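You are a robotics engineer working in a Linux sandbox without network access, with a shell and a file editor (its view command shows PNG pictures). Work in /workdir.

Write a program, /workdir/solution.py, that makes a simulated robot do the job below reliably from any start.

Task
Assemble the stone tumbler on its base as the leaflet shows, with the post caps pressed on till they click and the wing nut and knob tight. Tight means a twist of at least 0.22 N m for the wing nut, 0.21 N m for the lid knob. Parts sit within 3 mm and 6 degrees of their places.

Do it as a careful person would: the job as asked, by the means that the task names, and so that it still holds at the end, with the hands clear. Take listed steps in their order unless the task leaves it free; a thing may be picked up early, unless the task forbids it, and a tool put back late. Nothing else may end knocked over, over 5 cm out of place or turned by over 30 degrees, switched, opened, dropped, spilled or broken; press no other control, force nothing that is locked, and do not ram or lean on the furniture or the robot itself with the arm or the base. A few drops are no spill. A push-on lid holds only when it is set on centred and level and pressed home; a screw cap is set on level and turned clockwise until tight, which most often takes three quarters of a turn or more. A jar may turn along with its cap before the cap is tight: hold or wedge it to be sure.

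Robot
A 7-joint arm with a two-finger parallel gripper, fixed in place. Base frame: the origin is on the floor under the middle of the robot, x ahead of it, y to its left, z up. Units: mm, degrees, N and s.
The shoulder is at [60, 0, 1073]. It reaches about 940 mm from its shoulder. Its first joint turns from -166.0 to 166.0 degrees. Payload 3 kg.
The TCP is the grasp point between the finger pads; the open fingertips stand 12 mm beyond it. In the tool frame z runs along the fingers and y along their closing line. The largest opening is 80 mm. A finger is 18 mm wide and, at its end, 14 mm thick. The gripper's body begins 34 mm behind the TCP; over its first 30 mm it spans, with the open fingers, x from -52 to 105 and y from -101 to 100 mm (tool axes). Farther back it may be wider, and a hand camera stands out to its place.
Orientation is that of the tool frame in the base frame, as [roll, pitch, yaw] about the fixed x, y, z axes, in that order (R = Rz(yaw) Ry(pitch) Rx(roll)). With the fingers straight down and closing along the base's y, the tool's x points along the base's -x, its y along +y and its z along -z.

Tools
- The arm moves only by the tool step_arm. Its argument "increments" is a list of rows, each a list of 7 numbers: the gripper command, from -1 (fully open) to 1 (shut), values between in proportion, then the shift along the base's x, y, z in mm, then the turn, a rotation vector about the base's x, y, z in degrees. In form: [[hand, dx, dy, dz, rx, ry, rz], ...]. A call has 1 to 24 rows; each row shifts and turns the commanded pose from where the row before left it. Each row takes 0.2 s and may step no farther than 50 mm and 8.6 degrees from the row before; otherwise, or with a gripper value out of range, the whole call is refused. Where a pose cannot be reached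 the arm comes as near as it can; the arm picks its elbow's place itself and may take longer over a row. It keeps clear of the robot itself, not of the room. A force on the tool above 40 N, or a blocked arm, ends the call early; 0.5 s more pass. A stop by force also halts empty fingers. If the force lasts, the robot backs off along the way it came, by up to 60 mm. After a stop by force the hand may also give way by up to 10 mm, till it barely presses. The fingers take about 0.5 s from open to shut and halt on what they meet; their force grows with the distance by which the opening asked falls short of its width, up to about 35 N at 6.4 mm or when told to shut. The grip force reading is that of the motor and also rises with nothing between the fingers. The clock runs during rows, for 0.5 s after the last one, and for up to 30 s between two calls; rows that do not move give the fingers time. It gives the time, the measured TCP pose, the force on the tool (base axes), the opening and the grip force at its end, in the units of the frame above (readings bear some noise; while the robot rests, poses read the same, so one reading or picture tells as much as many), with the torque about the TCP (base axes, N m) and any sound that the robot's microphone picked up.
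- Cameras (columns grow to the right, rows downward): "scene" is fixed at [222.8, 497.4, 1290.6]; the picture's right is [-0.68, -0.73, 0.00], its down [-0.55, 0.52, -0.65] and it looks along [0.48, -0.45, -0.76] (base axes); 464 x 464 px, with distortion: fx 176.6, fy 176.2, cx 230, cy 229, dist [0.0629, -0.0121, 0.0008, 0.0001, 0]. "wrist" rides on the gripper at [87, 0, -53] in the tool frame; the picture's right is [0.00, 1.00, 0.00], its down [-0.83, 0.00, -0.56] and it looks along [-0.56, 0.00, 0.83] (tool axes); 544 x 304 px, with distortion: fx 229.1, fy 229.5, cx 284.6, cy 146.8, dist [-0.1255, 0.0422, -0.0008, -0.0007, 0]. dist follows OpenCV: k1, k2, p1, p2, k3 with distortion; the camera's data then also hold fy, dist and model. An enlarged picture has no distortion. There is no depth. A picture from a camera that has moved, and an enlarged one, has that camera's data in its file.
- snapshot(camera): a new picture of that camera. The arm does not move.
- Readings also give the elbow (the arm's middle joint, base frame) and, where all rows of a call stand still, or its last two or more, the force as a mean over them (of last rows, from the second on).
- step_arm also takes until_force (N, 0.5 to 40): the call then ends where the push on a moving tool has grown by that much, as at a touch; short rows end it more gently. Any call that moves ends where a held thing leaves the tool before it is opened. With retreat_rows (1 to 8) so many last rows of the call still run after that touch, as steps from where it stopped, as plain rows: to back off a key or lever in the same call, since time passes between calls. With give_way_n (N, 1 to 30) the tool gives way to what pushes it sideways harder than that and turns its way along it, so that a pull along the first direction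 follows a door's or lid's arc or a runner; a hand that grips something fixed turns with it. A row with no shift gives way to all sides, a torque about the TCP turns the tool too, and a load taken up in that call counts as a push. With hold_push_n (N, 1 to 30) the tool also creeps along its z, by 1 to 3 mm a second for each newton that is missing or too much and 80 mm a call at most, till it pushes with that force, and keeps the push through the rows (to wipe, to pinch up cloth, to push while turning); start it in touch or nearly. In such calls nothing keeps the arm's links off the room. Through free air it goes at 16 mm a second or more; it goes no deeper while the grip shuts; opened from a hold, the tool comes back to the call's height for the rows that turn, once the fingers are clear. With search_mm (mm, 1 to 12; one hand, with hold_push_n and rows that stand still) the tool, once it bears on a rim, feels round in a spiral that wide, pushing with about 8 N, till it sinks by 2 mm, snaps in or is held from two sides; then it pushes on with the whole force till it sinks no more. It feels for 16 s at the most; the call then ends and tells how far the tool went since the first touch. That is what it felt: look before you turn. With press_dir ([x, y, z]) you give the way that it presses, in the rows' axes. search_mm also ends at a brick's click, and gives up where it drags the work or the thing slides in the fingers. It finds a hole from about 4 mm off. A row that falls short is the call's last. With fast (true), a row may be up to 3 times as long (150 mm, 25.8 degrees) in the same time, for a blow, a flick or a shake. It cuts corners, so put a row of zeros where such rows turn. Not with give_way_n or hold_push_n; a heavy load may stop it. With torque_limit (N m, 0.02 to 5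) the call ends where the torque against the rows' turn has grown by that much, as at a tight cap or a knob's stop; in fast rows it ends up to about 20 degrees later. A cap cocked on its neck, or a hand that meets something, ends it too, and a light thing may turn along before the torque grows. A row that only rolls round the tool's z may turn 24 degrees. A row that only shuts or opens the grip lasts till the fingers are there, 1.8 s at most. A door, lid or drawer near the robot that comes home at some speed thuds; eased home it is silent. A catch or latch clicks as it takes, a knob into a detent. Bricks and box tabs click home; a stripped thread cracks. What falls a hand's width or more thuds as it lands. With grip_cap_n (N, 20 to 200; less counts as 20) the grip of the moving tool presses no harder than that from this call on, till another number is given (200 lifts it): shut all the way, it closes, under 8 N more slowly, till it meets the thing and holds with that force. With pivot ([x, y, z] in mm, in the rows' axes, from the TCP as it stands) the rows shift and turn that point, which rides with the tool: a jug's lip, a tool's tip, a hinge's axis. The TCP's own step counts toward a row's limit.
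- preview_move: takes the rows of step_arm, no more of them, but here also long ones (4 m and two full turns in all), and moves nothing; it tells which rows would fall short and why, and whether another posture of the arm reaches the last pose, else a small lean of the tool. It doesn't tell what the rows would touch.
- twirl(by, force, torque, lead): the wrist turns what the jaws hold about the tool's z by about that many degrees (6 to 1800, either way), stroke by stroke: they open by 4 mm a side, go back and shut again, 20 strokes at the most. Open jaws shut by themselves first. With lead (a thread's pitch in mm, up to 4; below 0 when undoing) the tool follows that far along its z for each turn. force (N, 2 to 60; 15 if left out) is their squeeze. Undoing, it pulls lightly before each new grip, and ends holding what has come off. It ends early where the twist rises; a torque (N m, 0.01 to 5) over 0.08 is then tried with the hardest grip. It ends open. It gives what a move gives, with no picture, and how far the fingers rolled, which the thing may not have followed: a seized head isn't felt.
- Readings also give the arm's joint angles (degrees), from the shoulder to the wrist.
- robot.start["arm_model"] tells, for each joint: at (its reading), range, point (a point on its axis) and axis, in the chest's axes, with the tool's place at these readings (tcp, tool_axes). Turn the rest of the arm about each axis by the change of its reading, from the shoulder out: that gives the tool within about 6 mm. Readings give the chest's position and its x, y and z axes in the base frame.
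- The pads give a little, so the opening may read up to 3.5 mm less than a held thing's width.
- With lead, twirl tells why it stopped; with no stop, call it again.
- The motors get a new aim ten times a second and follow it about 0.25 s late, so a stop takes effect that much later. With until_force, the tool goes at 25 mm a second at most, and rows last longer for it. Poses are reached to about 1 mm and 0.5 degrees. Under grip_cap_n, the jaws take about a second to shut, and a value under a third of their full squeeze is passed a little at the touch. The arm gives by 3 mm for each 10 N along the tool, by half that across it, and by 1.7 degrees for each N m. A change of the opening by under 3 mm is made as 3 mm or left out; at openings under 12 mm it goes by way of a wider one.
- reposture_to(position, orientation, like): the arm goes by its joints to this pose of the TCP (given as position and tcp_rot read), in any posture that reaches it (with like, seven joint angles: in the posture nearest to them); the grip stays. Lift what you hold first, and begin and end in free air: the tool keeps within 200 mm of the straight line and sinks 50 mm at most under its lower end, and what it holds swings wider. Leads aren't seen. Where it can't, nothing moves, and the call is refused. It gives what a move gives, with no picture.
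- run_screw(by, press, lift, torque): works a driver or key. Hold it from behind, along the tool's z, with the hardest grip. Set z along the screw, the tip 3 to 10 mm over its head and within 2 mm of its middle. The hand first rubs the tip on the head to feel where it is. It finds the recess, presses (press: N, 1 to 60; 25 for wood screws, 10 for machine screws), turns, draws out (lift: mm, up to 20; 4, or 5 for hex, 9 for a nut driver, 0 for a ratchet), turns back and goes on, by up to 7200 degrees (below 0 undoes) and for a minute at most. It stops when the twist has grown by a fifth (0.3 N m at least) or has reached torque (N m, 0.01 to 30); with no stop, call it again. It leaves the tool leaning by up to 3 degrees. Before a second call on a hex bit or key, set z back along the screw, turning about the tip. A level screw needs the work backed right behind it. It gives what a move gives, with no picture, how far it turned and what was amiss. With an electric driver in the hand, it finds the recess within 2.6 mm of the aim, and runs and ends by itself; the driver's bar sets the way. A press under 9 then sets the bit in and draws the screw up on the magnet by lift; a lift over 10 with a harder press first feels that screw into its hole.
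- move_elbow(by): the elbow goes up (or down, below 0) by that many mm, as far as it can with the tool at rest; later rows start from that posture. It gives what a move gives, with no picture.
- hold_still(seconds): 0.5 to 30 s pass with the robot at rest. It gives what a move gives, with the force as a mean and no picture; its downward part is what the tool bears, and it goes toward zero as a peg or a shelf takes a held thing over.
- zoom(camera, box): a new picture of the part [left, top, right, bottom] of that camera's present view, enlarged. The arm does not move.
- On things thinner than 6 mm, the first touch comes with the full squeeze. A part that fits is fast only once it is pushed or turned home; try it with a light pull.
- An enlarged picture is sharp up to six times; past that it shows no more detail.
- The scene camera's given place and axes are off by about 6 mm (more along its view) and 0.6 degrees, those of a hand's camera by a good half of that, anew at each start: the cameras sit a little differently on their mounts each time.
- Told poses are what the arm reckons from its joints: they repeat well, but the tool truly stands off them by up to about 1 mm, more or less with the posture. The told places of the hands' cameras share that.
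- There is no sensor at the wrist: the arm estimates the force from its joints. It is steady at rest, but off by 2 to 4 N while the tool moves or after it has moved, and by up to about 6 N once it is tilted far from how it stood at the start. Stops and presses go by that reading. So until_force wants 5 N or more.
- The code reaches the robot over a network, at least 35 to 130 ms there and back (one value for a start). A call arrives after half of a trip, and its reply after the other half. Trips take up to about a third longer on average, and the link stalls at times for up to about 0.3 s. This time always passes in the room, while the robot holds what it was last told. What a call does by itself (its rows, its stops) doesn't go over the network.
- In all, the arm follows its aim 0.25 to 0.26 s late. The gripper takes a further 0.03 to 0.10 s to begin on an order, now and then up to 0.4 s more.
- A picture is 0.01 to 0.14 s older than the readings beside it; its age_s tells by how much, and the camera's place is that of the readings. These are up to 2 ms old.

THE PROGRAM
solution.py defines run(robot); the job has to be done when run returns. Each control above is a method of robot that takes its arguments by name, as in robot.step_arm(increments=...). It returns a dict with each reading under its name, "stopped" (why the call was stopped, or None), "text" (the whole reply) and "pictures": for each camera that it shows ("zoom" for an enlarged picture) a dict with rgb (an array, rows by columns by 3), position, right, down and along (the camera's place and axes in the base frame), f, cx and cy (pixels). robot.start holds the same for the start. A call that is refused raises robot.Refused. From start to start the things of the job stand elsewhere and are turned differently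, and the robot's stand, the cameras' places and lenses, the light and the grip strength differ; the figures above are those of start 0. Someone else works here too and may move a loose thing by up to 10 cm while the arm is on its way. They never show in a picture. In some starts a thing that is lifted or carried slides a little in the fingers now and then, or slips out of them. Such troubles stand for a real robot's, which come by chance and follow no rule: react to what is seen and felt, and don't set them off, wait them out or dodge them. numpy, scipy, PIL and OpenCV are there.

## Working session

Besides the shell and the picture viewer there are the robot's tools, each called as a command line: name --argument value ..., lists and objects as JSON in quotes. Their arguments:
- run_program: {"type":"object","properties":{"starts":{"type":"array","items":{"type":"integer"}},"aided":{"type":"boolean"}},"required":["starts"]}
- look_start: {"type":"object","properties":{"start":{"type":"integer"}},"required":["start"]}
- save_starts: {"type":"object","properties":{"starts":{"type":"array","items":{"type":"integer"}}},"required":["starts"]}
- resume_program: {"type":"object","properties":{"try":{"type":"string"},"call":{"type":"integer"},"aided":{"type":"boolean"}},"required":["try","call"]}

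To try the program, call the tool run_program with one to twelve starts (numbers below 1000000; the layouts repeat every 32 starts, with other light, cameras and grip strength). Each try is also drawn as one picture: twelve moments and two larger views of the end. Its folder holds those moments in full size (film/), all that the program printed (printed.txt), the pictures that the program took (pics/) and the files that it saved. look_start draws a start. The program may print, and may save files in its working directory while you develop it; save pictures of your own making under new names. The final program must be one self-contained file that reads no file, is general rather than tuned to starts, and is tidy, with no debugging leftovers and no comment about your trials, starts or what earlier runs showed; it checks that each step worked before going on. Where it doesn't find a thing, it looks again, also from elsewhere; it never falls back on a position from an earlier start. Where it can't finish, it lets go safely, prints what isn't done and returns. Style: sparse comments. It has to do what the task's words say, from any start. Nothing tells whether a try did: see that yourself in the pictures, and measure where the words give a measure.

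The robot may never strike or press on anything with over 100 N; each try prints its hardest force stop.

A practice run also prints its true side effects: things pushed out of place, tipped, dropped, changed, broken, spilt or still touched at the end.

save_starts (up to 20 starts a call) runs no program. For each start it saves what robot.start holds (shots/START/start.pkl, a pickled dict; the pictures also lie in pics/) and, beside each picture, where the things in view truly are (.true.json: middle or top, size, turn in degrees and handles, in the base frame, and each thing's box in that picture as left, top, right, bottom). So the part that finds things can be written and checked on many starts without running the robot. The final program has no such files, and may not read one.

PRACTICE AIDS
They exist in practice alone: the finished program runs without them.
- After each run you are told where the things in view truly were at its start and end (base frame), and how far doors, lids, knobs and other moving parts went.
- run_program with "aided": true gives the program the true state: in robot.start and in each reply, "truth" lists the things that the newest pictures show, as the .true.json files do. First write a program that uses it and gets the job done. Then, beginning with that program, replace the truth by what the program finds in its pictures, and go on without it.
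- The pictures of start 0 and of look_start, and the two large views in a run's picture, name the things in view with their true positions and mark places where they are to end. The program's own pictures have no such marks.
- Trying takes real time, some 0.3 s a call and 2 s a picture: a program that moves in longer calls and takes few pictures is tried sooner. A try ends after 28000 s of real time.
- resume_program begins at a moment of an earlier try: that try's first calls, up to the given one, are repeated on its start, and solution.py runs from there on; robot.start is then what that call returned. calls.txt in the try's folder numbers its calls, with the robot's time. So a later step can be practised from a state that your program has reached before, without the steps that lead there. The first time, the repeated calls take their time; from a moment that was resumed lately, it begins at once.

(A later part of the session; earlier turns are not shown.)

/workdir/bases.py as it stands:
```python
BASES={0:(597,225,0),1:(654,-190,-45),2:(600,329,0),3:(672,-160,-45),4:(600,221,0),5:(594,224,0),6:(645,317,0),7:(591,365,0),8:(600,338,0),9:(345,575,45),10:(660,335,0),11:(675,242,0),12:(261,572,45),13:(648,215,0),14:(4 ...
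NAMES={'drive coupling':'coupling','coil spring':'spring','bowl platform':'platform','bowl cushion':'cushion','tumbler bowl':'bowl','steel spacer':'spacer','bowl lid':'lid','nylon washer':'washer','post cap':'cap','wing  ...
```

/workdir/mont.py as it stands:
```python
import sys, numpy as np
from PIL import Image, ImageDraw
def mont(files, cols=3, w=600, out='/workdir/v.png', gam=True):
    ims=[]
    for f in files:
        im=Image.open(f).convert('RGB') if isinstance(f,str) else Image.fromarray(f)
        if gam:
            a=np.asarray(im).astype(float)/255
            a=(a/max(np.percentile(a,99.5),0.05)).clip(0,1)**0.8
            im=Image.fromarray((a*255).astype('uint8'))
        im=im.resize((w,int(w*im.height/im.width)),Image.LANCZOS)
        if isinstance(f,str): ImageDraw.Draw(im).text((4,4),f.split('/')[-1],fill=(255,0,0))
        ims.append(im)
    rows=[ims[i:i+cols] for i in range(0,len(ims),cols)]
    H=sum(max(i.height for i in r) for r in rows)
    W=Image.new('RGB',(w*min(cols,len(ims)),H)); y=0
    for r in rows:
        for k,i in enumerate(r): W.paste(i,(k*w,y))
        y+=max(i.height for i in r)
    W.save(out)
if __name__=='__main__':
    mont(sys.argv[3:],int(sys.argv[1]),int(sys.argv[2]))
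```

```bash
cd /workdir && sed -n 290,572p p6_job.py
```

```text
        while heights[-1] > z:
            heights.append(max(heights[-1] - (1.5 if any(abs(heights[-1] - h) < 8 for h in slow) else 4), z))
        calm = arm.force  #DBG
        arm.follow([raised(arm.aim, h - heights[0]) for h in heights[1:]], 2, until_force=force)
        if arm.gap < 2.5:
            raise Trouble(f'the {self.load.part.kind} slipped out of the fingers')
        if arm.stopped: log('  touch', arm.point[2] - z, arm.force - calm)  #DBG
        return arm.point[2]

    def insert(self, tool, entry, lift):
        """Lowers the load over a post or the rod, to its seat or to `lift` above that."""
        arm, seat = self.arm, tool[2, 3]
        slack = {'knob': 2.5, 'lid': 4}.get(self.load.part.kind, 7) if entry else 7
        arm.go(raised(tool, entry + 3), step=8)
        arm.settle(raised(tool, entry + 3), 0.3 if entry else 1.0)
        for force in (8, 12, 0, 12):
            if force:
                z = self.lower(seat + (lift or -3), force, (seat + entry - 2, seat + lift))
            elif entry and not lift:
                arm.follow([], 3, hold_push_n=10, search_mm=4, press_dir=[0, 0, -1])
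                log('  search', arm.reply.get('the tool went since the first touch'))  #DBG
                arm.aim, z = arm.pose, arm.point[2]
            if z < seat + lift + slack:
                return
        raise Trouble(f'the {self.load.part.kind} does not go onto its place')

    def carry(self, seat):
        """Brings the load over its seat; returns its pose there and how far above that it can be let go."""
        arm, bench = self.arm, self.bench
        part, held, opening, _ = self.load
        turns = TURNS[fitting_turns(seat)]
        if seat.tilt is not None:
            tool = hand_pose((0, 0, 0), 0, seat.tilt)
            lowest = np.vstack([apply(tool @ held, part.shape.skin(2.5)), apply(tool, FINGERTIPS) - (0, 0, 1)])[:, 2].min()
            turns = turns @ raised(tool, -lowest) @ held
        cost, lifts = bench.rate_seat(seat, turns @ inv(held), opening, bench.parts(part))
        i = np.argmin(cost + np.abs(wrap(yaw_of(bench.target(seat) @ turns @ inv(held)) - yaw_of(arm.pose))) / 400)
        if np.isinf(cost[i]):
            raise Trouble(f'there is no room to set the {part.kind} down')
        target = bench.target(seat) @ turns[i]
        self.travel(raised(target @ inv(held), max(seat.guide - seat.z, 0) + 22))
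        return target, lifts[i] + 1.5 * (seat.tilt is not None)

    def put(self, seat):
        arm, bench, (part, _, opening, _) = self.arm, self.bench, self.load
        target, lift = self.carry(seat)
        seen, score = self.sight_load()
        held = seen @ inv(self.load.seen[0]) @ self.load.pose
        slid = np.linalg.norm((held - self.load.pose)[:3, 3])
        log('  slid', slid)  #DBG
        if slid > (1.5 if part.size > 40 else 0.6):
            self.load = self.load._replace(pose=held, seen=(seen, score))
            if seat.guide and part.size < 40 and slid > 2.5:
                raise Trouble(f'the {part.kind} slid in the fingers')
            target, lift = self.carry(seat)
        part.pose, part.seat = target, seat if seat.guide else None
        if part.kind == 'cap':
            arm.heard = ''
        self.insert(target @ inv(self.load.pose), max(seat.guide - seat.z, 0), lift)
        log('  put', seat, 'lift', lift, 'at', untwist(inv(target) @ arm.pose @ self.load.pose), arm.force)  #DBG
        if part.seat and part.kind == 'cap':
            part.fast = self.press_home()
        if part.seat and part.kind == 'knob':
            self.twirl(part)
        arm.open_to(opening)
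        self.load, part.barred = None, []
        part.moves += 1
        if part.seat:
            if not self.seen_seated(part, 0.3):
                raise Trouble(f'the {part.kind} is not on its place')
            bench.note(part)

    def seen_seated(self, part, needed):
        """Whether the part sits on its seat; it gets a second look, from the side, if the first leaves doubt."""
        arm, bench, seat = self.arm, self.bench, part.seat
        tool = hand_pose(apply(part.pose, (0, 0, max(seat.guide - seat.z, part.height) + 28)), yaw_of(arm.pose))
        if seat not in STEPS[0]:
            tool[2, 3] = max(self.clearance(tool), bench.base[2, 3] + ROD_TIP_HEIGHT + 30)
        points = apply(part.pose, np.vstack([circle(min(part.size, 70) + 8, z) for z in (-3, min(part.height, 45) + 8)]))
        poses = around(part.pose, 2, 1, span(30 * (part.kind == 'nut'), 6), span(2, 1))
        for yaw in (yaw_of(tool), self.sideways(tool)):
            self.travel(hand_pose(tool[:3, 3], yaw))
            view, blockers = arm.zoom(points), bench.solids(bench.parts(part))
            pose, score = best_match(part.shape, poses, [view], blockers)
            log('  seated', untwist(inv(part.pose) @ pose)[[0, 1, 2, 5]], score)  #DBG
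            keep('seat', part.kind, pose, view, blockers)  #DBG
            if score > needed:
                return True
        return False

    def measure_rod(self):
        arm, bench = self.arm, self.bench
        blockers = bench.solids([part for part in bench.fitted if part.kind != 'platform'])
        tip = bench.rod @ frame(z=ROD_TIP_HEIGHT)
        tool = hand_pose(apply(tip, (0, 0, 30)), yaw_of(arm.pose))
        poses, views = [], []
        for yaw in (yaw_of(tool), self.sideways(tool)):
            self.travel(hand_pose(tool[:3, 3], yaw), 30)
            view = arm.zoom(apply(tip, circle(7, 4).tolist() + circle(7, -24).tolist()))
            pose, score = best_match(ROD_TIP, around(tip, 3.6, 0.3), [view], blockers, 0.3)
            fit = Fit(ROD_TIP, pose, [view], (1, 1, 0, 0, 0, 0), blockers=blockers, reach=0.4)
            log('  rod', apply(inv(bench.base), fit.pose[:3, 3])[:2], score, fit.quality)  #DBG
            keep('rod', 'rod', fit.pose, view, blockers)  #DBG
            if score > 0.2:
                poses, views = poses + [fit.pose], views + [view]
        if poses:
            bench.rod = frame(*(crossing(poses, views) - bench.base)[:2, 3]) @ bench.base
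            log('  rod at', apply(inv(bench.base), bench.rod[:3, 3])[:2])  #DBG

    # ------------------------------------------------------------ making fast

    def press_home(self):
        """Presses down, harder and harder, till a cap clicks."""
        arm = self.arm
        calm = arm.force[2]
        while 'snap' not in arm.heard and arm.force[2] - calm < 28 and arm.aim[2, 3] > arm.point[2] - 22:
            if not arm.follow([raised(arm.aim, -2)], 1):
                break
            log('  press', arm.point[2], arm.force, arm.heard)  #DBG
        arm.move(raised(arm.aim, arm.point[2] - arm.aim[2, 3]), step=3, rest=0)
        return 'snap' in arm.heard

    def press_cap(self, cap):
        """Presses a cap home with the shut fingertips."""
        arm, home = self.arm, apply(cap.pose, (0, 0, cap.height + 12))
        tools = np.array([hand_pose(home, yaw) for yaw in YAWS])
        tool = tools[(self.bench.terrain(cap.pose, self.bench.parts(cap)).rate(raised(tools, 1), 0)[0]).argmin()]
        self.travel(raised(tool, 12), 0.1)
        arm.heard = ''
        arm.move(raised(tool, -1), step=1.5, until_force=7)
        cap.fast = self.press_home() or arm.point[2] < home[2] + 0.8
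        if not cap.fast:
            raise Trouble('a cap does not click')

    def sight_nut(self, nut):
        blockers = self.bench.solids(self.bench.parts(nut))
        view = self.arm.zoom(nut.bounds(nut.pose, 8))
        matches = [best_match(nut.shape, [nut.pose @ frame(0, y, z, turn + yaw) for y in span(1, 1) for z in span(2, 1)
                                          for yaw in span(30, 3)], [view], blockers) for turn in (0, -60, 60)]
        pose, score = max(matches, key=lambda match: match[1])
        log('  nut', pose[2, 3] - self.bench.base[2, 3], heading(pose[:2, 0]), *[m[1] for m in matches])  #DBG
        keep('nut', 'nut', pose, view, blockers)  #DBG
        if score < 0.2:
            raise Trouble('the wing nut cannot be made out on the rod')
        nut.pose = frame(*nut.pose[:2, 3], pose[2, 3], heading(pose[:2, 0]))

    def tighten_nut(self, nut):
        """Grips the nut between its wings, with the hand leaning past the rod, and turns it half a turn at a time.

        The hand gives way sideways, since a push on the rod would lever the caps off.
        """
        arm, bench = self.arm, self.bench
        self.measure_rod()
        nut.pose = frame(*(bench.rod - nut.pose)[:2, 3]) @ nut.pose
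        centre = apply(bench.rod, (0, 0, NUT_SEAT))
        end, twists = azimuth(centre) - 70, [0.0] * 3

        def wrench(yaw, dz=0.0):
            return frame(*centre + (0, 0, dz), yaw) @ NUT_GRIP

        def orbit(stop, dz=0.0):
            start = unwound(yaw_of(arm.aim), centre)
            return [wrench(yaw, dz) for yaw in np.linspace(start, stop, int(abs(stop - start) / 8.4) + 2)[1:]]

        for stroke in range(26):
            yaw = end + 40 + (heading(nut.pose[:2, 0]) - end - 40) % 180
            if not stroke:
                self.travel(wrench(yaw, 25), 28)
            elif not arm.follow(orbit(yaw, 25), 2):
                raise Trouble('the hand cannot get round the rod')
            self.sight_nut(nut)
            miss = wrap(heading(nut.pose[:2, 0]) - yaw, 180)
            if abs(miss) > 25:
                continue
            yaw += miss - 8
            arm.go(wrench(yaw, 20), rest=0)
            if not (arm.move(wrench(yaw), step=4, until_force=8) or arm.move(wrench(yaw), step=2, until_force=8)):
                raise Trouble('something is in the way of the fingers at the wing nut')
            calm = arm.force
            arm.open_to(0)
            if not 14 < arm.gap < 23:
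                arm.open_to(28)
                raise Trouble('the fingers did not close on the wing nut')
            for _ in range(30):
                if yaw < end + 5 or np.mean(twists[-3:]) > NUT_TORQUE:
                    break
                centre[:2] += 0.06 * (arm.force - calm)[:2]
                goal = max(yaw - (10 if max(twists[-3:]) > 0.15 else 25), end)
                if arm.follow(orbit(goal), 2, until_force=9):
                    twists.append(arm.reply['moment'][2] + np.cross(arm.point - centre, arm.force - calm)[2] / 1000)
                yaw = unwound(yaw_of(arm.aim), centre)
                log('    turn', yaw, twists[-1], arm.force - calm, arm.gap, (centre - bench.rod[:3, 3])[:2], bool(arm.stopped))  #DBG
            arm.open_to(28)
            yaw += 12
            arm.go(wrench(yaw), wrench(yaw, 25), rest=0)
            nut.pose = frame(*nut.pose[:3, 3], yaw + 6)
            if np.mean(twists[-3:]) > NUT_TORQUE:
                if nut.pose[2, 3] > centre[2] + 3:
                    raise Trouble('the wing nut binds above its seat')
                nut.fast = True
                return
        raise Trouble('the wing nut does not get tight')

    def twirl(self, knob):
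        arm = self.arm
        for _ in range(4):
            arm.use('twirl', by=1800, force=15, torque=KNOB_TORQUE, lead=1)
            log('  twirl', arm.reply['fingers rolled'], arm.point, arm.force)  #DBG
            if 'torque asked' in str(arm.stopped):
                knob.fast = True
                knob.pose[2, 3] = self.bench.base[2, 3] + KNOB_SEAT
                return

    def tighten_knob(self, knob):
        """Takes hold of the knob anew and turns it on."""
        tool = hand_pose(apply(knob.pose, (0, 0, 14)), azimuth(knob.pose[:3, 3]) + 45)
        self.travel(tool, 45)
        self.arm.settle(tool, 0.3)
        self.twirl(knob)
        self.arm.open_to(45)
        if not knob.fast:
            raise Trouble('the knob does not get tight')

    # ------------------------------------------------------------ the whole

    def let_go(self):
        """Frees the hand after a setback; what it still holds goes back onto the table."""
        arm = self.arm
        if self.load and arm.gap > 2.5:
            for seat in list(self.bench.free_spots(self.load.part))[:4]:
                with suppress(Trouble):
                    if self.load and arm.gap > 2.5:
                        self.put(seat)
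        if self.load:
            arm.open_to(self.load.opening)
            self.load = None
        arm.move(raised(arm.pose, max(self.clearance(arm.pose) - arm.point[2], 0)))

    def undone(self):
        steps, fitted = (self.bench.steps, self.bench.fitted) if self.bench else (STEPS, [])
        return ([f'make the {part.kind} fast' for part in fitted if not part.fast] +
                [f'fit the {seat.kind}' for step in steps for seat in step])

    def advance(self):
        """Does the next thing that is due."""
        self.straighten()
        for part in self.bench.fitted:
            if not part.fast:
                return {'cap': self.press_cap, 'nut': self.tighten_nut, 'knob': self.tighten_knob}[part.kind](part)
        grasp = self.bench.next_grasp()
        log('GRASP', grasp.part.kind, grasp.cost, 'tilt', lean_of(grasp.tool @ DOWN), grasp.seat, self.arm.reply['t'])  #DBG
        if grasp.seat.guide > POST_TOP and grasp.part.kind != 'cushion':
            self.measure_rod()
        self.take(grasp)
        self.put(grasp.seat)
        if grasp.part.fallen:
            self.bench.loose.remove(grasp.part)
            raise Trouble(f'the {grasp.part.kind} had fallen over')

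    def assemble(self):
        for attempt in range(20):
            try:
                if not self.bench:
                    self.measure_base()
                if self.bench.steps:
                    self.take_stock(attempt)
                while self.undone():
                    self.advance()
                return
            except (Trouble, self.robot.Refused) as trouble:
                print(f'Setback: {trouble}.')
                if self.bench:
                    self.let_go()


def run(robot):
    job = Job(robot)
    job.assemble()
    if job.bench:
        with suppress(Trouble):
            job.travel(job.hub())
    undone = job.undone() + ['press a cap on again'] * ('pop' in job.arm.heard)
    print(f'Not done: {"; ".join(undone)}.' if undone else 'The tumbler is assembled.')
```

run_program --starts '[14]' --aided true

```text
start 14: the program ran to its end; ended at 1564 s after 810 calls; force stops 0; side effects: none; picture: runs/042_start14/film.png
truly, at the start (base frame, mm): drive coupling middle [587.0, 441.0, 746.0], turned 35.0 degrees; coil spring middle [335.0, 242.0, 747.0], turned 169.0 degrees; coil spring middle [383.0, 356.0, 747.0], turned -6.0 degrees; coil spring middle [459.0, 208.0, 747.0], turned -42.0 degrees; coil spring middle [662.0, 263.0, 747.0], turned -94.0 degrees; bowl platform middle [548.0, 80.0, 794.0], turned 73.0 degrees; bowl cushion middle [320.0, 180.0, 735.0], turned 74.0 degrees; tumbler bowl middle [587.0, 593.0, 767.0], turned -88.0 degrees; steel spacer middle [292.0, 356.0, 735.0], turned 94.0 degrees; bowl lid middle [416.0, 588.0, 744.0], turned -87.0 degrees; nylon washer middle [383.0, 153.0, 735.0], turned -16.0 degrees; post cap middle [381.0, 395.0, 740.0], turned -44.0 degrees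; post cap middle [605.0, 338.0, 740.0], turned 24.0 degrees; post cap middle [470.0, 467.0, 740.0], turned 141.0 degrees; post cap middle [311.0, 117.0, 740.0], turned 20.0 degrees; wing nut middle [393.0, 211.0, 739.0], turned 22.0 degrees
truly, at the end (base frame, mm): coil spring middle [549.0, 274.0, 797.0], turned -6.0 degrees; coil spring middle [448.0, 274.0, 797.0], turned -92.0 degrees; bowl platform middle [498.0, 325.0, 878.0], turned 89.0 degrees; tumbler bowl middle [497.0, 324.0, 866.0], turned -90.0 degrees; bowl lid middle [497.0, 325.0, 912.0], turned -95.0 degrees; nylon washer middle [498.0, 324.0, 931.0], turned -17.0 degrees; post cap middle [448.0, 275.0, 829.0], turned -46.0 degrees; post cap middle [448.0, 375.0, 829.0], turned 67.0 degrees; post cap middle [548.0, 275.0, 829.0], turned 0.0 degrees; lid knob middle [498.0, 325.0, 945.0], turned 14.0 degrees
Setback: the cap is not where it was seen.
Setback: the cap slid in the fingers.
Setback: the wing nut binds above its seat.
Setback: the arm stopped on its way: stopped in row 6: the held thing left the tool; the commanded pose is now the measured one.
The tumbler is assembled.
```

```bash
cd /workdir && grep -nE 'GRASP|!|PRINT|real|  nut' runs/042_start14/log.txt | cut -c1-220
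```

```text
24:GRASP spring 0.70 tilt 0.00 spring@[-50 -50] 69.40
39:GRASP coupling 0.77 tilt 6.00 coupling@[0 0] 133.90
55:GRASP spring 0.98 tilt 12.00 spring@[-50  50] 167.60
72:GRASP spring 1.11 tilt 12.00 spring@[50 50] 211.00
87:GRASP spring 1.68 tilt 12.00 spring@[ 50 -50] 244.40
103:GRASP platform 0.00 tilt 0.00 platform@[0 0] 276.80
118:GRASP cap 2.67 tilt 18.00 cap@[50 50] 313.50
123:PRINT Setback: the cap is not where it was seen.
139:GRASP cap 1.54 tilt 0.00 cap@[-50 -50] 387.00
155:   ! 214 step_arm None snap [448.6, 275.2, 838.1] [8.3, 15.3, 24.9, 141.6, -15.5, 25.1, 26.1] []
159:GRASP cap 3.14 tilt 25.00 cap@[50 50] 437.00
175:   ! 235 step_arm None snap [548.8, 377.2, 837.4] [23.3, 43.1, 22.8, 91.9, -31.8, 72.3, -20.1] []
179:GRASP cap 3.15 tilt 25.00 cap@[-50  50] 475.60
191:PRINT Setback: the cap slid in the fingers.
207:GRASP cap 0.87 tilt 6.00 cap@[-50  50] 565.30
219:   ! 295 step_arm stopped in row 15: the force on the tool changed by as much as was asked; the commanded pose now lies on the row's line, as far along as the tool got snap [448.9, 375.5, 836.0] [30.4, 23.1, 12.6, 12
224:GRASP cap 3.24 tilt 18.00 cap@[ 50 -50] 596.70
240:   ! 320 step_arm None snap [550.3, 276.0, 837.4] [13.9, 31.8, 15.8, 109.3, -6.7, 58.0, 12.5] []
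244:GRASP cushion 3.15 tilt 12.00 cushion@[0 0] 639.00
259:GRASP bowl 2.58 tilt 40.00 bowl@[0 0] 677.00
280:GRASP spacer 1.25 tilt 12.00 spacer@[0 0] 728.30
300:GRASP nut 2.17 tilt 6.00 nut@[0 0] 770.30
325:  nut 154.50 20.30 0.69 0.37 0.38
329:  nut 153.50 -24.50 0.64 0.31 0.26
340:  nut 153.50 -11.50 0.73 0.40 0.37
345:PRINT Setback: the wing nut binds above its seat.
355:  nut 153.50 124.50 0.58 0.31 0.26
363:  nut 152.50 -12.50 0.63 0.35 0.34
378:  nut 152.50 -12.50 0.62 0.35 0.33
392:  nut 152.50 -12.50 0.65 0.35 0.33
407:  nut 151.50 -9.50 0.54 0.28 0.32
419:  nut 151.50 -12.50 0.62 0.30 0.31
436:  nut 150.50 -12.50 0.56 0.34 0.35
450:  nut 150.50 -12.50 0.52 0.28 0.30
462:  nut 149.50 -9.50 0.51 0.28 0.31
478:  nut 149.50 -9.50 0.50 0.31 0.30
483:GRASP lid 0.00 tilt 0.00 lid@[0 0] 1218.40
497:   ! 691 step_arm stopped in row 6: the held thing left the tool; the commanded pose is now the measured one  [415.5, 586.8, 923.0] [92.7, 41.1, -42.0, 92.7, 31.4, 58.3, -59.9] []
498:PRINT Setback: the arm stopped on its way: stopped in row 6: the held thing left the tool; the commanded pose is now the measured one.
502:GRASP lid 0.00 tilt 0.00 lid@[0 0] 1279.40
522:GRASP washer 0.93 tilt 6.00 washer@[0 0] 1323.90
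542:GRASP knob 4.40 tilt 25.00 knob@[  76. -320.] TABLE 1366.30
556:GRASP knob 0.07 tilt 0.00 knob@[0 0] 1408.80
575:   ! 806 twirl the twist at the wrist rose to the torque asked for  [498.3, 325.1, 952.3] [15.5, 9.3, 21.3, 126.3, -4.2, 45.5, -47.5] []
579:PRINT The tumbler is assembled.
580:real 1463 {'zoom': [144, 75.69999999999997], 'step_arm': [619, 1030.2999999999988], 'snapshot': [41, 21.80000000000001], 'reposture_to': [4, 5.6000000000000005], 'twirl': [2, 175.8]}
```

View /workdir/runs/042_start14/film.png

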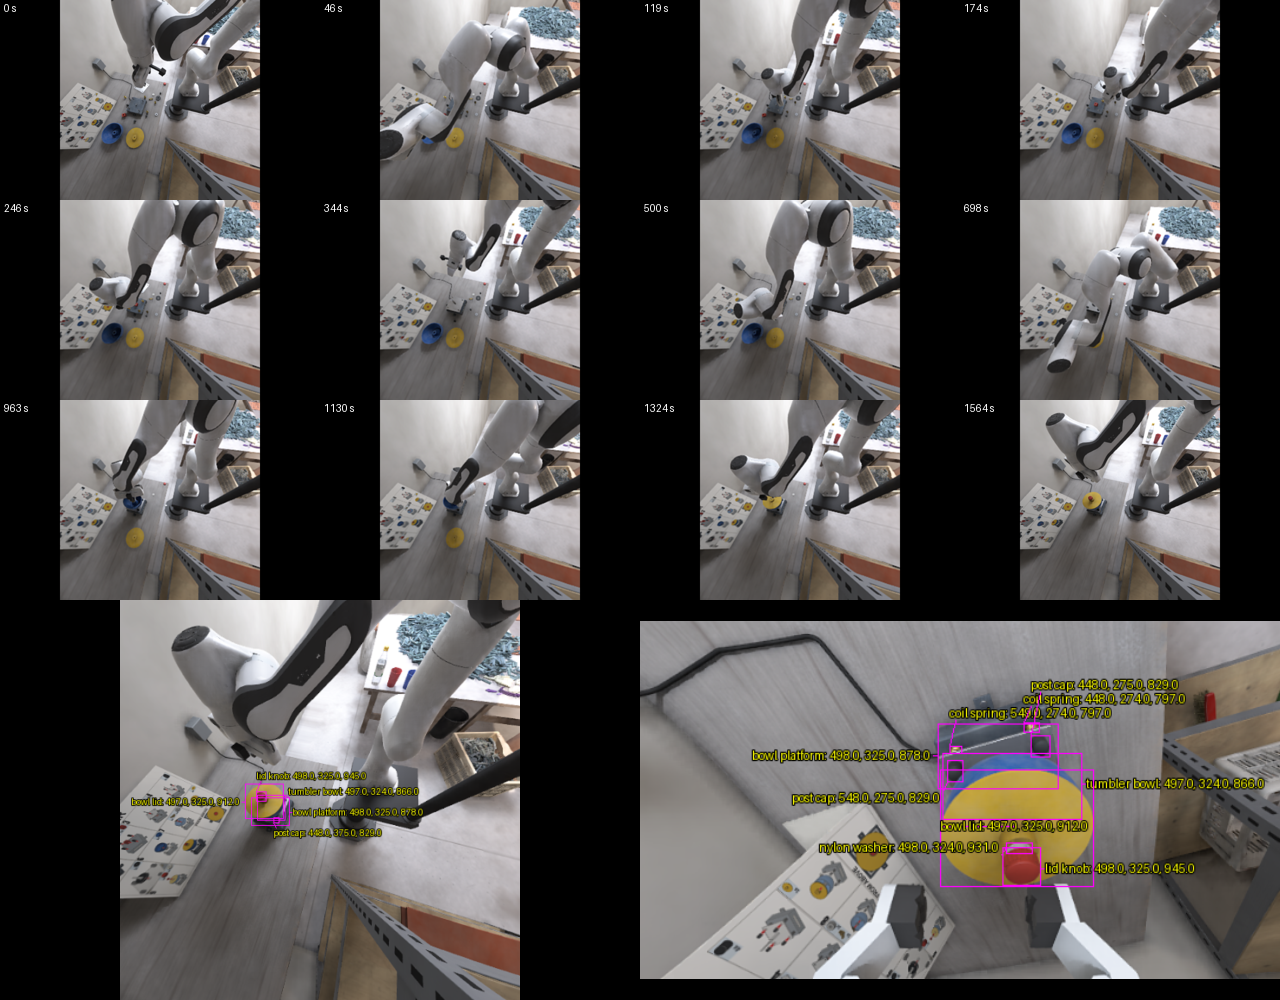

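```bash
cd /workdir && sed -n '118,138p;179,192p;320,392p' runs/042_start14/log.txt | cut -c1-170; echo ...; sed -n '450,484p' runs/042_start14/log.txt | cut -c1-170
```

```text
GRASP cap 2.67 tilt 18.00 cap@[50 50] 313.50
  sight cap [ 0.39  0.61 -0.  ] 0.94 0.97 0.96
   # 30 [([381.0, 395.0, 740.0], 0)]
  sight cap [-5.45  4.57 -0.  ] 0.04 0.10 0.08
   # 31 
PRINT Setback: the cap is not where it was seen.
found washer [385.04 152.14   0.3 ] 0.83
found cap [312.72 118.01   0.3 ] 0.82
found lid [415.47 587.81   0.3 ] 0.78
found cushion [322.14 179.31   0.3 ] 0.77
inspect [362.22 325.32   0.3 ] cap 0.93 lying cap 0.59 upturned cap 0.72
   # 32 [([361.0, 325.0, 740.0], 0)]
   # 33 [([361.0, 325.0, 740.0], 0)]
   # 34 [([361.0, 325.0, 740.0], 0)]
found cap [362.22 325.32   0.3 ] 0.76
found cap [606.55 338.32   0.3 ] 0.72
found bowl [587.69 594.72   0.3 ] 0.71
found spacer [292.71 355.41   0.3 ] 0.63
found nut [395.18 210.49  20.75] 0.48
found knob [294.68 -17.09   0.3 ] 0.46
found cap [470.86 467.6    0.3 ] 0.45
GRASP cap 3.15 tilt 25.00 cap@[-50  50] 475.60
  sight cap [-1.07  0.61 -0.  ] 0.87 0.97 0.89
   # 45 [([605.0, 338.0, 740.0], 0)]
  sight cap [ 0.95 -0.5  -0.  ] 0.94 0.99 0.90
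   # 46 [([605.0, 338.0, 740.0], 0)]
  crossing [-0.7   0.01]
  gap 17.30 [ 2.54 -0.44 -0.08]
  held [-0.   -0.02 -2.61  0.    0.    0.  ] 0.14 0.09
   # 47 [([605.0, 338.0, 740.0], 0)]
  held [ 0.    0.03  0.73  0.   -0.   -0.  ] 0.82 0.60
   # 48 [([448.0, 375.0, 866.0], 0)]
  slid 3.35
PRINT Setback: the cap slid in the fingers.
  held [ 0.   -0.06 -2.6   0.   -0.    0.  ] 0.86 0.58
  rod [-0.76 -0.88] 0.66 0.62
   # 86 
  rod [-0.72 -0.92] 0.66 0.63
   # 87 
  rod at [-0.73 -0.88]
  nut 154.50 20.30 0.69 0.37 0.38
   # 88 [([498.0, 324.0, 894.0], 0)]
    turn -12.70 0.05 [ 0.5  -0.49  0.98] 18.00 [-0.01  0.03] False
    turn -33.50 0.04 [-1.14  0.49  1.82] 18.00 [ 0.02 -0.  ] False
  nut 153.50 -24.50 0.64 0.31 0.26
   # 89 [([499.0, 324.0, 894.0], 0)]
    turn 122.50 0.09 [-3.55 -0.11  2.19] 18.00 [0.05 0.09] False
    turn 97.50 0.20 [-4.35  1.56  1.81] 18.00 [-0.17  0.09] False
    turn 87.50 0.14 [-1.84 -1.15  1.37] 18.00 [-0.43  0.18] False
    turn 77.50 0.04 [-4.41 -1.74  2.12] 18.00 [-0.54  0.11] False
    turn 67.50 -0.02 [-4.37 -0.64  1.04] 18.00 [-0.8   0.01] False
    turn 42.50 0.01 [-4.04 -2.56  1.92] 17.00 [-1.07 -0.03] False
    turn 17.50 0.05 [-5.91 -1.06  1.4 ] 17.00 [-1.31 -0.18] False
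    turn -7.50 0.05 [-3.43  1.75  2.24] 17.00 [-1.66 -0.25] False
    turn -32.50 -0.00 [-2.83  2.23  1.32] 17.00 [-1.87 -0.14] False
  nut 153.50 -11.50 0.73 0.40 0.37
   # 90 [([498.0, 324.0, 893.0], 0)]
    turn 135.50 0.40 [4.5  4.99 2.02] 18.00 [-1.78  0.04] False
    turn 125.50 0.43 [0.39 5.54 1.78] 18.00 [-1.51  0.34] False
    turn 115.50 0.22 [0.02 2.08 4.33] 18.00 [-1.49  0.67] False
PRINT Setback: the wing nut binds above its seat.
straighten [ 109.63 -217.73  217.8 ]
found lid [415.47 587.81   0.3 ] 0.79
found washer [385.04 152.14   0.3 ] 0.77
found knob [294.68 -17.09   0.3 ] 0.75
  rod [-1.26 -1.47] 0.63 0.50
   # 91 
  rod [-1.64 -1.27] 0.62 0.60
   # 92 
  rod at [-1.63 -1.47]
  nut 153.50 124.50 0.58 0.31 0.26
   # 93 [([497.0, 324.0, 893.0], 0)]
    turn 91.50 0.13 [-0.26  1.12  1.22] 18.00 [0.1  0.07] False
    turn 66.50 0.14 [-0.8   0.62 -0.89] 18.00 [0.09 0.13] False
    turn 41.50 -0.06 [-2.19  0.84  0.  ] 18.00 [0.04 0.17] False
    turn 16.50 0.02 [-0.67  0.01 -0.6 ] 18.00 [-0.09  0.22] False
    turn -8.50 0.15 [-0.69  0.27  0.78] 17.00 [-0.13  0.22] False
    turn -33.50 0.14 [-0.9   3.67  0.17] 17.00 [-0.18  0.24] False
  nut 152.50 -12.50 0.63 0.35 0.34
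   # 94 [([498.0, 324.0, 893.0], 0)]
    turn 134.50 0.25 [1.04 5.96 0.67] 18.00 [-0.11  0.47] False
    turn 124.50 0.17 [-0.95  0.59 -0.66] 18.00 [-0.04  0.83] False
    turn 114.50 0.23 [ 0.32  1.37 -0.32] 18.00 [-0.1   0.86] False
    turn 104.50 0.09 [-0.27  2.92 -0.56] 18.00 [-0.08  0.95] False
    turn 94.50 0.15 [ 0.96  1.94 -1.17] 18.00 [-0.1   1.12] False
    turn 84.50 0.19 [1.01 2.62 0.45] 18.00 [-0.04  1.24] False
    turn 74.50 -0.05 [-1.44  0.6   0.03] 18.00 [0.02 1.4 ] False
    turn 64.50 -0.08 [-1.61 -1.31  0.24] 17.70 [-0.07  1.43] False
    turn 54.50 -0.05 [-1.62 -3.69  0.53] 17.00 [-0.16  1.35] False
    turn 29.50 0.11 [-1.54 -2.55  1.13] 17.00 [-0.26  1.13] False
    turn 4.50 0.02 [-2.39 -0.67 -0.13] 17.00 [-0.35  0.98] False
    turn -20.50 0.05 [-0.4  -2.16 -0.38] 17.00 [-0.5   0.94] False
    turn -33.50 0.08 [-1.04 -2.35 -0.53] 17.00 [-0.52  0.81] False
  nut 152.50 -12.50 0.62 0.35 0.33
   # 95 [([497.0, 324.0, 892.0], 0)]
    turn 134.50 0.17 [ 1.4   2.55 -0.33] 18.00 [-0.47  1.  ] False
    turn 124.50 0.08 [ 1.23 -0.05 -0.56] 18.00 [-0.38  1.16] False
    turn 114.50 0.08 [-0.94 -0.7   1.05] 17.70 [-0.31  1.15] False
    turn 104.50 0.11 [ 2.33 -0.49  3.42] 17.70 [-0.36  1.11] False
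    turn 79.50 0.17 [-0.97 -1.39  0.26] 17.30 [-0.23  1.08] False
    turn 69.50 0.05 [ 0.37 -2.43 -0.4 ] 17.00 [-0.28  1.  ] False
    turn 59.50 0.03 [-2.86 -1.7   1.16] 17.00 [-0.26  0.85] False
    turn 49.50 0.06 [-3.15 -1.09  1.89] 17.00 [-0.43  0.75] False
    turn 24.50 0.10 [-2.46 -1.32  4.29] 17.00 [-0.62  0.69] False
    turn -0.50 0.10 [-3.45  1.27  0.63] 17.00 [-0.77  0.61] False
    turn -25.50 -0.02 [-2.31  0.29  0.4 ] 17.00 [-0.98  0.68] False
    turn -33.50 0.05 [-2.58  1.12  1.12] 17.00 [-1.11  0.7 ] False
  nut 152.50 -12.50 0.65 0.35 0.33
...
  nut 150.50 -12.50 0.52 0.28 0.30
   # 100 [([498.0, 324.0, 890.0], 0)]
    turn 134.50 0.25 [-0.91  2.22  3.4 ] 17.70 [0.08 2.7 ] False
    turn 124.50 0.16 [-1.72  0.27  2.19] 17.70 [0.03 2.84] False
    turn 114.50 0.02 [-1.52 -0.55  3.19] 17.70 [-0.08  2.85] False
    turn 104.50 0.04 [0.06 0.4  2.7 ] 17.70 [-0.17  2.82] False
    turn 94.50 0.14 [-0.58  1.82  2.65] 17.70 [-0.16  2.85] False
    turn 69.50 0.05 [-1.29  0.99  3.19] 17.70 [-0.2   2.95] False
    turn 44.50 -0.03 [-0.84 -1.92  2.68] 17.70 [-0.28  3.01] False
    turn 19.50 0.01 [-2.51  1.23  3.09] 17.70 [-0.33  2.9 ] False
    turn -5.50 0.03 [-3.25  1.14  2.56] 16.70 [-0.48  2.97] False
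    turn -30.50 -0.00 [-2.73  1.43  1.78] 16.70 [-0.67  3.04] False
  nut 149.50 -9.50 0.51 0.28 0.31
   # 101 [([498.0, 324.0, 890.0], 0)]
    turn 137.50 0.15 [1.06 1.04 1.43] 17.70 [-0.67  3.11] False
    turn 127.50 0.17 [0.54 0.54 2.31] 17.70 [-0.61  3.17] False
    turn 117.50 0.27 [-0.88  1.16  2.06] 17.70 [-0.58  3.2 ] False
    turn 107.50 0.18 [1.06 2.37 1.35] 17.70 [-0.63  3.27] False
    turn 97.50 0.22 [2.3  1.8  0.52] 17.70 [-0.57  3.42] False
    turn 87.50 0.35 [3.57 1.4  1.3 ] 17.70 [-0.43  3.52] False
    turn 77.50 0.13 [ 3.66 -0.62  0.46] 17.70 [-0.21  3.61] False
    turn 67.50 -0.07 [2.79 1.7  1.39] 17.70 [0.01 3.57] False
    turn 57.50 -0.06 [-0.51  0.45  1.67] 17.30 [0.17 3.67] False
    turn 32.50 -0.08 [-0.39 -1.22  2.76] 16.70 [0.14 3.7 ] False
    turn 7.50 0.00 [0.29 0.88 2.08] 16.70 [0.12 3.63] False
    turn -17.50 0.16 [-1.43  0.45  0.57] 16.70 [0.14 3.68] False
    turn -27.50 0.08 [-1.51  0.22  0.7 ] 16.70 [0.05 3.71] False
    turn -33.50 0.14 [-2.48 -0.02 -0.15] 16.70 [-0.04  3.72] False
  nut 149.50 -9.50 0.50 0.31 0.30
   # 102 [([497.0, 325.0, 889.0], 0)]
    turn 152.50 0.29 [0.02 0.11 0.64] 17.70 [-0.03  3.74] False
    turn 142.50 0.40 [0.56 0.49 2.97] 17.70 [-0.03  3.75] False
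    turn 132.50 0.33 [2.86 0.27 1.18] 17.70 [0.01 3.78] False
GRASP lid 0.00 tilt 0.00 lid@[0 0] 1218.40
  rod [-1.9  -0.95] 0.68 0.62
```

```bash
cd /workdir && ls runs/042_start14 | grep -v jpg; sed -n '660,690p' runs/042_start14/calls.txt | cut -c1-250; cat exp.py | head -40; cat res.py; ls runs | tail -15; cat runs/035*/log.txt | cut -c1-200 | tail -42
```

```text
calls.txt
film
film.png
kept.pkl
log.txt
pics
printed.txt
solution.py
660 1196.1 s step_arm
661 1197.5 s step_arm
662 1198.6 s step_arm
663 1199.8 s step_arm
664 1201.0 s step_arm
665 1206.3 s step_arm
666 1207.1 s step_arm
667 1207.1 s zoom
668 1208.5 s step_arm
669 1210.5 s step_arm
670 1211.8 s step_arm
671 1213.2 s step_arm
672 1214.6 s step_arm
673 1215.9 s step_arm
674 1217.3 s step_arm
675 1218.4 s step_arm
676 1219.7 s step_arm
677 1222.2 s step_arm
678 1222.3 s zoom
679 1226.9 s step_arm
680 1227.2 s zoom
681 1232.8 s step_arm
682 1232.9 s zoom
683 1238.4 s step_arm
684 1238.4 s zoom
685 1240.2 s step_arm
686 1242.7 s step_arm
687 1243.6 s step_arm
688 1244.6 s step_arm
689 1246.0 s step_arm
690 1246.0 s zoom
import core, devrun, pickle, copy
from core import *
from devrun import log, keep
from bases import NAMES
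def main(robot):
    r=robot.hold_still(seconds=0.5); r['pictures']={**robot.snapshot(camera='wrist')['pictures'],**robot.snapshot(camera='scene')['pictures']}; robot.start=r
    job=Job(robot); a=job.arm
    d=pickle.load(open('/workdir/runs/039_start9/exp.pkl','rb'))
    a.adjust(d['mount'],d['offset']); b=job.bench=Bench(d['base'])
    b.loose=[Part(k,p) for k,p,dn in d['loose'] if not dn]
    b.steps=[s for s in b.steps if s[0].kind!='spacer']; b.fitted.append(Part('lying spacer',frame(157,479,729.5,102)))
    last=None
    for n in range(8):
        try:
            job.take_stock(n)
            if not any(p.fallen for p in b.loose): break
            job.advance()
        except Trouble as e:
            log('trouble',e,a.reply['t']); job.let_go()
            if 'blocked' in str(e): break
            r=robot.snapshot(camera='wrist'); log('  truth',[(NAMES[t['name']],t['centre'],t.get('tilt')) for t in r['truth'] if t.get('tilt')])
def run(robot): devrun.run(robot,main)
import core, devrun, pickle
from core import *
from devrun import log, keep
def resumed(robot, cal, offset, upto):
    r=robot.hold_still(seconds=0.5); r['pictures']=robot.snapshot(camera='wrist')['pictures']; robot.start=r
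    job=Job(robot); a=job.arm; a.grip=1-a.gap/40
    a.adjust(twist(cal[:3],cal[3:6]),frame(*offset)); b=job.bench=Bench(frame(*cal[6:]))
    for step in STEPS[:upto]:
        for s in step:
            p=Part(s.kind,b.base); b.loose.append(p); p.pose=b.target(s); p.seat=s; p.fast=s.kind!='nut'; b.note(p)
    return job
def st(a,tag='',c=None):
    r=a.reply; log(tag,f"t={r['t']:.0f} p={a.point} yaw={yaw_of(a.pose):.1f} F={a.force} M={r['moment']} gap={a.gap} gf={r['gripper_force']} {(a.stopped or '')[:60]}")
def truth(robot,names=('wing nut','bowl platform','post cap')):
    r=robot.snapshot(camera='wrist'); log('   truth',[(t['name'][-4:],t['centre'],t['yaw']) for t in r.get('truth',[]) if t['name'] in names])
030_start13
030_start9
031_start13
031_start5
032_start5
033_start13
034_start5
035_start5
036_start13
037_start0
038_start3
039_start9
040_start9
041_start9
042_start14
   Mz [-0.18 -0.19 -0.17 -0.19]
  nut 149.23 -65.75 0.54 0.50
   # 17 [([598.0, 225.0, 888.0], 0)]
down t=1309 p=[599.63 215.36 895.67] yaw=102.9 F=[-0.23  1.36 -0.57] M=[-0.02, 0.11, 0.06] gap=27.6 gf=0.1 
shut t=1311 p=[599.63 215.36 895.77] yaw=102.9 F=[-0.26  1.79 -0.67] M=[-0.04, 0.11, 0.04] gap=17.4 gf=38.0 
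   ! 231 step_arm stopped in row 6: the torque grew by the amount asked; the commanded pose is now the measured one  [593.4, 214.9, 895.3] []
stroke 14 t=1313 p=[593.12 215.89 895.68] yaw=61.8 F=[-0.2  2.5 -3.3] M=[0.15, -0.11, -0.11] gap=16.8 gf=38.5 stopped in row 6: the torque grew by the amount asked; the c
   Mz [-0.19 -0.17 -0.16 -0.17]
   truth [('acer', [598.0, 225.0, 874.0], -126.0), (' cap', [648.0, 175.0, 829.0], 137.0), (' cap', [648.0, 275.0, 829.0], 171.0), (' cap', [548.0, 175.0, 829.0], -143.0), (' cap', [548.0, 275.0, 829.
creep t=1318 p=[591.78 217.42 895.68] yaw=52.5 F=[-4.13 -0.38 -0.83] M=[0.29, -0.04, 0.32] gap=16.8 gf=38.0 
   Mz [0.18 0.16 0.13 0.12] 0.15
   truth [('acer', [598.0, 225.0, 874.0], -128.0), (' nut', [598.0, 225.0, 888.0], 72.0)]
creep t=1324 p=[590.66 218.73 895.68] yaw=42.5 F=[-3.51  0.16 -3.11] M=[0.26, -0.04, 0.25] gap=16.8 gf=38.4 
   Mz [0.15 0.1  0.08 0.07] 0.10
   truth [('acer', [598.0, 225.0, 874.0], -129.0), (' nut', [598.0, 225.0, 888.0], 62.0)]
creep t=1330 p=[589.73 220.4  895.58] yaw=32.7 F=[-0.93  0.33 -1.45] M=[0.3, -0.01, 0.41] gap=16.8 gf=37.8 
   Mz [0.27 0.24 0.22 0.14] 0.22
   truth [('acer', [598.0, 225.0, 874.0], -131.0), (' nut', [598.0, 225.0, 888.0], 53.0)]
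creep t=1336 p=[589.3  221.85 895.68] yaw=22.8 F=[-2.07  0.87 -5.16] M=[0.52, -0.15, 0.35] gap=17.1 gf=38.1 
   Mz [0.24 0.17 0.16 0.18] 0.19
   truth [('acer', [598.0, 225.0, 874.0], -132.0), (' nut', [598.0, 225.0, 888.0], 43.0)]
creep t=1342 p=[589.26 223.37 895.78] yaw=13.0 F=[-2.1   0.09 -2.75] M=[0.54, -0.22, 0.51] gap=17.1 gf=38.4 
   Mz [0.43 0.38 0.34 0.31] 0.37
   truth [('acer', [598.0, 225.0, 874.0], -134.0), (' nut', [598.0, 225.0, 888.0], 33.0)]
creep t=1348 p=[589.4  225.06 895.98] yaw=3.1 F=[-1.77  0.76 -1.05] M=[0.51, -0.4, 0.54] gap=17.1 gf=38.2 
   Mz [0.45 0.39 0.33 0.28] 0.36
   truth [('acer', [598.0, 225.0, 874.0], -136.0), (' nut', [598.0, 225.0, 888.0], 24.0)]
creep t=1354 p=[590.12 226.23 896.08] yaw=-6.8 F=[ 0.46 -1.44 -2.49] M=[0.53, -0.31, 0.57] gap=18.3 gf=38.1 
   Mz [0.57 0.53 0.52 0.51] 0.53
   truth [('acer', [598.0, 225.0, 874.0], -138.0), (' nut', [598.0, 225.0, 888.0], 16.0)]
creep t=1360 p=[590.41 226.87 896.18] yaw=-16.9 F=[ 4.34  0.22 -1.3 ] M=[0.31, -0.09, 0.58] gap=18.9 gf=38.1 
   Mz [0.49 0.48 0.44 0.44] 0.46
   truth [('acer', [598.0, 225.0, 874.0], -141.0), (' nut', [598.0, 225.0, 888.0], 8.0)]
creep t=1366 p=[591.78 227.21 896.18] yaw=-27.0 F=[ 4.29 -2.12 -2.18] M=[0.2, -0.2, 0.63] gap=20.7 gf=37.9 
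   Mz [0.58 0.58 0.58 0.6 ] 0.58
   truth [('acer', [598.0, 225.0, 874.0], -144.0), (' nut', [598.0, 225.0, 888.0], 4.0)]
open t=1372 p=[590.49 228.49 895.97] yaw=-27.9 F=[ 1.71  1.73 -1.63] M=[-0.08, 0.01, -0.02] gap=27.9 gf=0.0 
   Mz [-0.07 -0.05 -0.05 -0.04]
  nut 148.91 -1.48 0.43 0.30
   # 18 [([598.0, 225.0, 888.0], 0)]
   truth [('acer', [598.0, 225.0, 874.0], -144.0), (' cap', [648.0, 275.0, 829.0], 171.0), (' cap', [548.0, 175.0, 829.0], -143.0), (' cap', [548.0, 275.0, 829.0], -149.0), (' nut', [598.0, 225.0, 888
real 789 {'hold_still': [129, 268.90000000000015], 'snapshot': [18, 12.999999999999998], 'step_arm': [132, 484.0], 'zoom': [19, 10.0]}
```

```bash
cd /workdir && python3 mont.py 3 420 runs/042_start14/d047* runs/042_start14/d048* runs/042_start14/d102* && grep -E '  held|slid|GRASP' runs/042_start14/log.txt | cut -c1-100
```

```text
GRASP spring 0.70 tilt 0.00 spring@[-50 -50] 69.40
  held [ 0.    0.4   0.51 -0.    0.   -0.  ] 0.81 0.61
  held [ 0.    0.34  0.23  0.    0.   -0.  ] 0.61 0.47
  slid 0.29
GRASP coupling 0.77 tilt 6.00 coupling@[0 0] 133.90
  held [-0.    0.13  0.28 -0.   -0.   -0.  ] 0.86 0.70
  held [ 0.    0.11  0.87  0.    0.   -0.  ] 0.86 0.73
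  slid 0.59
GRASP spring 0.98 tilt 12.00 spring@[-50  50] 167.60
  held [ 0.    0.11 -0.5   0.   -0.   -0.  ] 0.78 0.65
  held [-0.    0.22 -0.34 -0.    0.    0.  ] 0.73 0.64
  slid 0.20
GRASP spring 1.11 tilt 12.00 spring@[50 50] 211.00
  held [-0.    0.44 -0.54 -0.   -0.    0.  ] 0.74 0.48
  held [ 0.    0.36 -0.58 -0.   -0.    0.  ] 0.56 0.50
  slid 0.09
GRASP spring 1.68 tilt 12.00 spring@[ 50 -50] 244.40
  held [ 0.   -0.11 -0.03 -0.   -0.    0.  ] 0.82 0.58
  held [ 0.   -0.14 -0.01 -0.   -0.    0.  ] 0.69 0.55
  slid 0.03
GRASP platform 0.00 tilt 0.00 platform@[0 0] 276.80
  held [ 0.62 -0.09  0.99  0.09  0.12 -0.18] 0.58 0.63
  held [ 0.07 -0.23  1.42 -0.02 -0.04 -0.43] 0.53 0.63
  slid 0.59
GRASP cap 2.67 tilt 18.00 cap@[50 50] 313.50
GRASP cap 1.54 tilt 0.00 cap@[-50 -50] 387.00
  held [ 0.   -0.27 -0.27 -0.   -0.    0.  ] 0.76 0.47
  held [ 0.    0.06 -1.7   0.   -0.    0.  ] 0.86 0.43
  slid 1.46
GRASP cap 3.14 tilt 25.00 cap@[50 50] 437.00
  held [-0.   -0.09  0.81 -0.    0.    0.  ] 0.75 0.52
  held [ 0.    0.03  0.75 -0.   -0.   -0.  ] 0.69 0.51
  slid 0.14
GRASP cap 3.15 tilt 25.00 cap@[-50  50] 475.60
  held [-0.   -0.02 -2.61  0.    0.    0.  ] 0.14 0.09
  held [ 0.    0.03  0.73  0.   -0.   -0.  ] 0.82 0.60
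  slid 3.35
PRINT Setback: the cap slid in the fingers.
  held [ 0.   -0.06 -2.6   0.   -0.    0.  ] 0.86 0.58
  slid 0.04
GRASP cap 0.87 tilt 6.00 cap@[-50  50] 565.30
  held [ 0.    0.14 -0.39  0.   -0.   -0.  ] 0.72 0.65
  held [ 0.    0.07 -0.39 -0.   -0.   -0.  ] 0.75 0.50
  slid 0.06
GRASP cap 3.24 tilt 18.00 cap@[ 50 -50] 596.70
  held [ 0.   -0.05 -0.53  0.   -0.    0.  ] 0.86 0.61
  held [ 0.   -0.01 -0.65 -0.   -0.    0.  ] 0.88 0.58
  slid 0.13
GRASP cushion 3.15 tilt 12.00 cushion@[0 0] 639.00
  held [ 0.   -0.45  0.43 -0.    0.    0.  ] 0.56 0.41
  held [ 0.    0.52  0.31 -0.    0.   -0.  ] 0.44 0.37
  slid 0.98
GRASP bowl 2.58 tilt 40.00 bowl@[0 0] 677.00
  held [0.04 1.3  0.44 0.21 0.18 0.08] 0.55 0.67
  held [ 0.03  1.26  1.07  0.56 -0.27  0.07] 0.56 0.66
  slid 0.64
GRASP spacer 1.25 tilt 12.00 spacer@[0 0] 728.30
  held [ 0.   -0.01  0.65  0.   -0.   -0.  ] 0.62 0.85
  held [ 0.   -0.02  0.62  0.    0.    0.  ] 0.73 0.85
  slid 0.03
GRASP nut 2.17 tilt 6.00 nut@[0 0] 770.30
  held [-0.   -0.06  0.33  0.   -0.    0.  ] 0.72 0.85
  held [-0.   -0.08  0.33 -0.   -0.    0.  ] 0.65 0.80
  slid 0.02
GRASP lid 0.00 tilt 0.00 lid@[0 0] 1218.40
  held [ 0.14  0.02  0.89 -0.08 -0.21  0.01] 0.87 0.86
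GRASP lid 0.00 tilt 0.00 lid@[0 0] 1279.40
  held [ 0.04 -0.08  0.34 -0.06 -0.13  0.  ] 0.89 0.83
  held [-0.02 -0.12  0.31  0.08 -0.1   0.  ] 0.85 0.79
  slid 0.08
GRASP washer 0.93 tilt 6.00 washer@[0 0] 1323.90
  held [-0.    0.03 -0.08  0.   -0.    0.  ] 0.78 0.75
  held [-0.    0.01 -0.11  0.   -0.    0.  ] 0.71 0.69
  slid 0.03
GRASP knob 4.40 tilt 25.00 knob@[  76. -320.] TABLE 1366.30
  held [ 0.   -0.05 -0.9   0.   -0.    0.  ] 0.80 0.59
  held [ 0.    0.03 -1.05 -0.   -0.   -0.  ] 0.81 0.64
  slid 0.17
GRASP knob 0.07 tilt 0.00 knob@[0 0] 1408.80
  held [-0.   -0.01 -0.9   0.    0.   -0.  ] 0.90 0.54
  held [-0.    0.02 -1.02  0.    0.   -0.  ] 0.86 0.54
  slid 0.12
```

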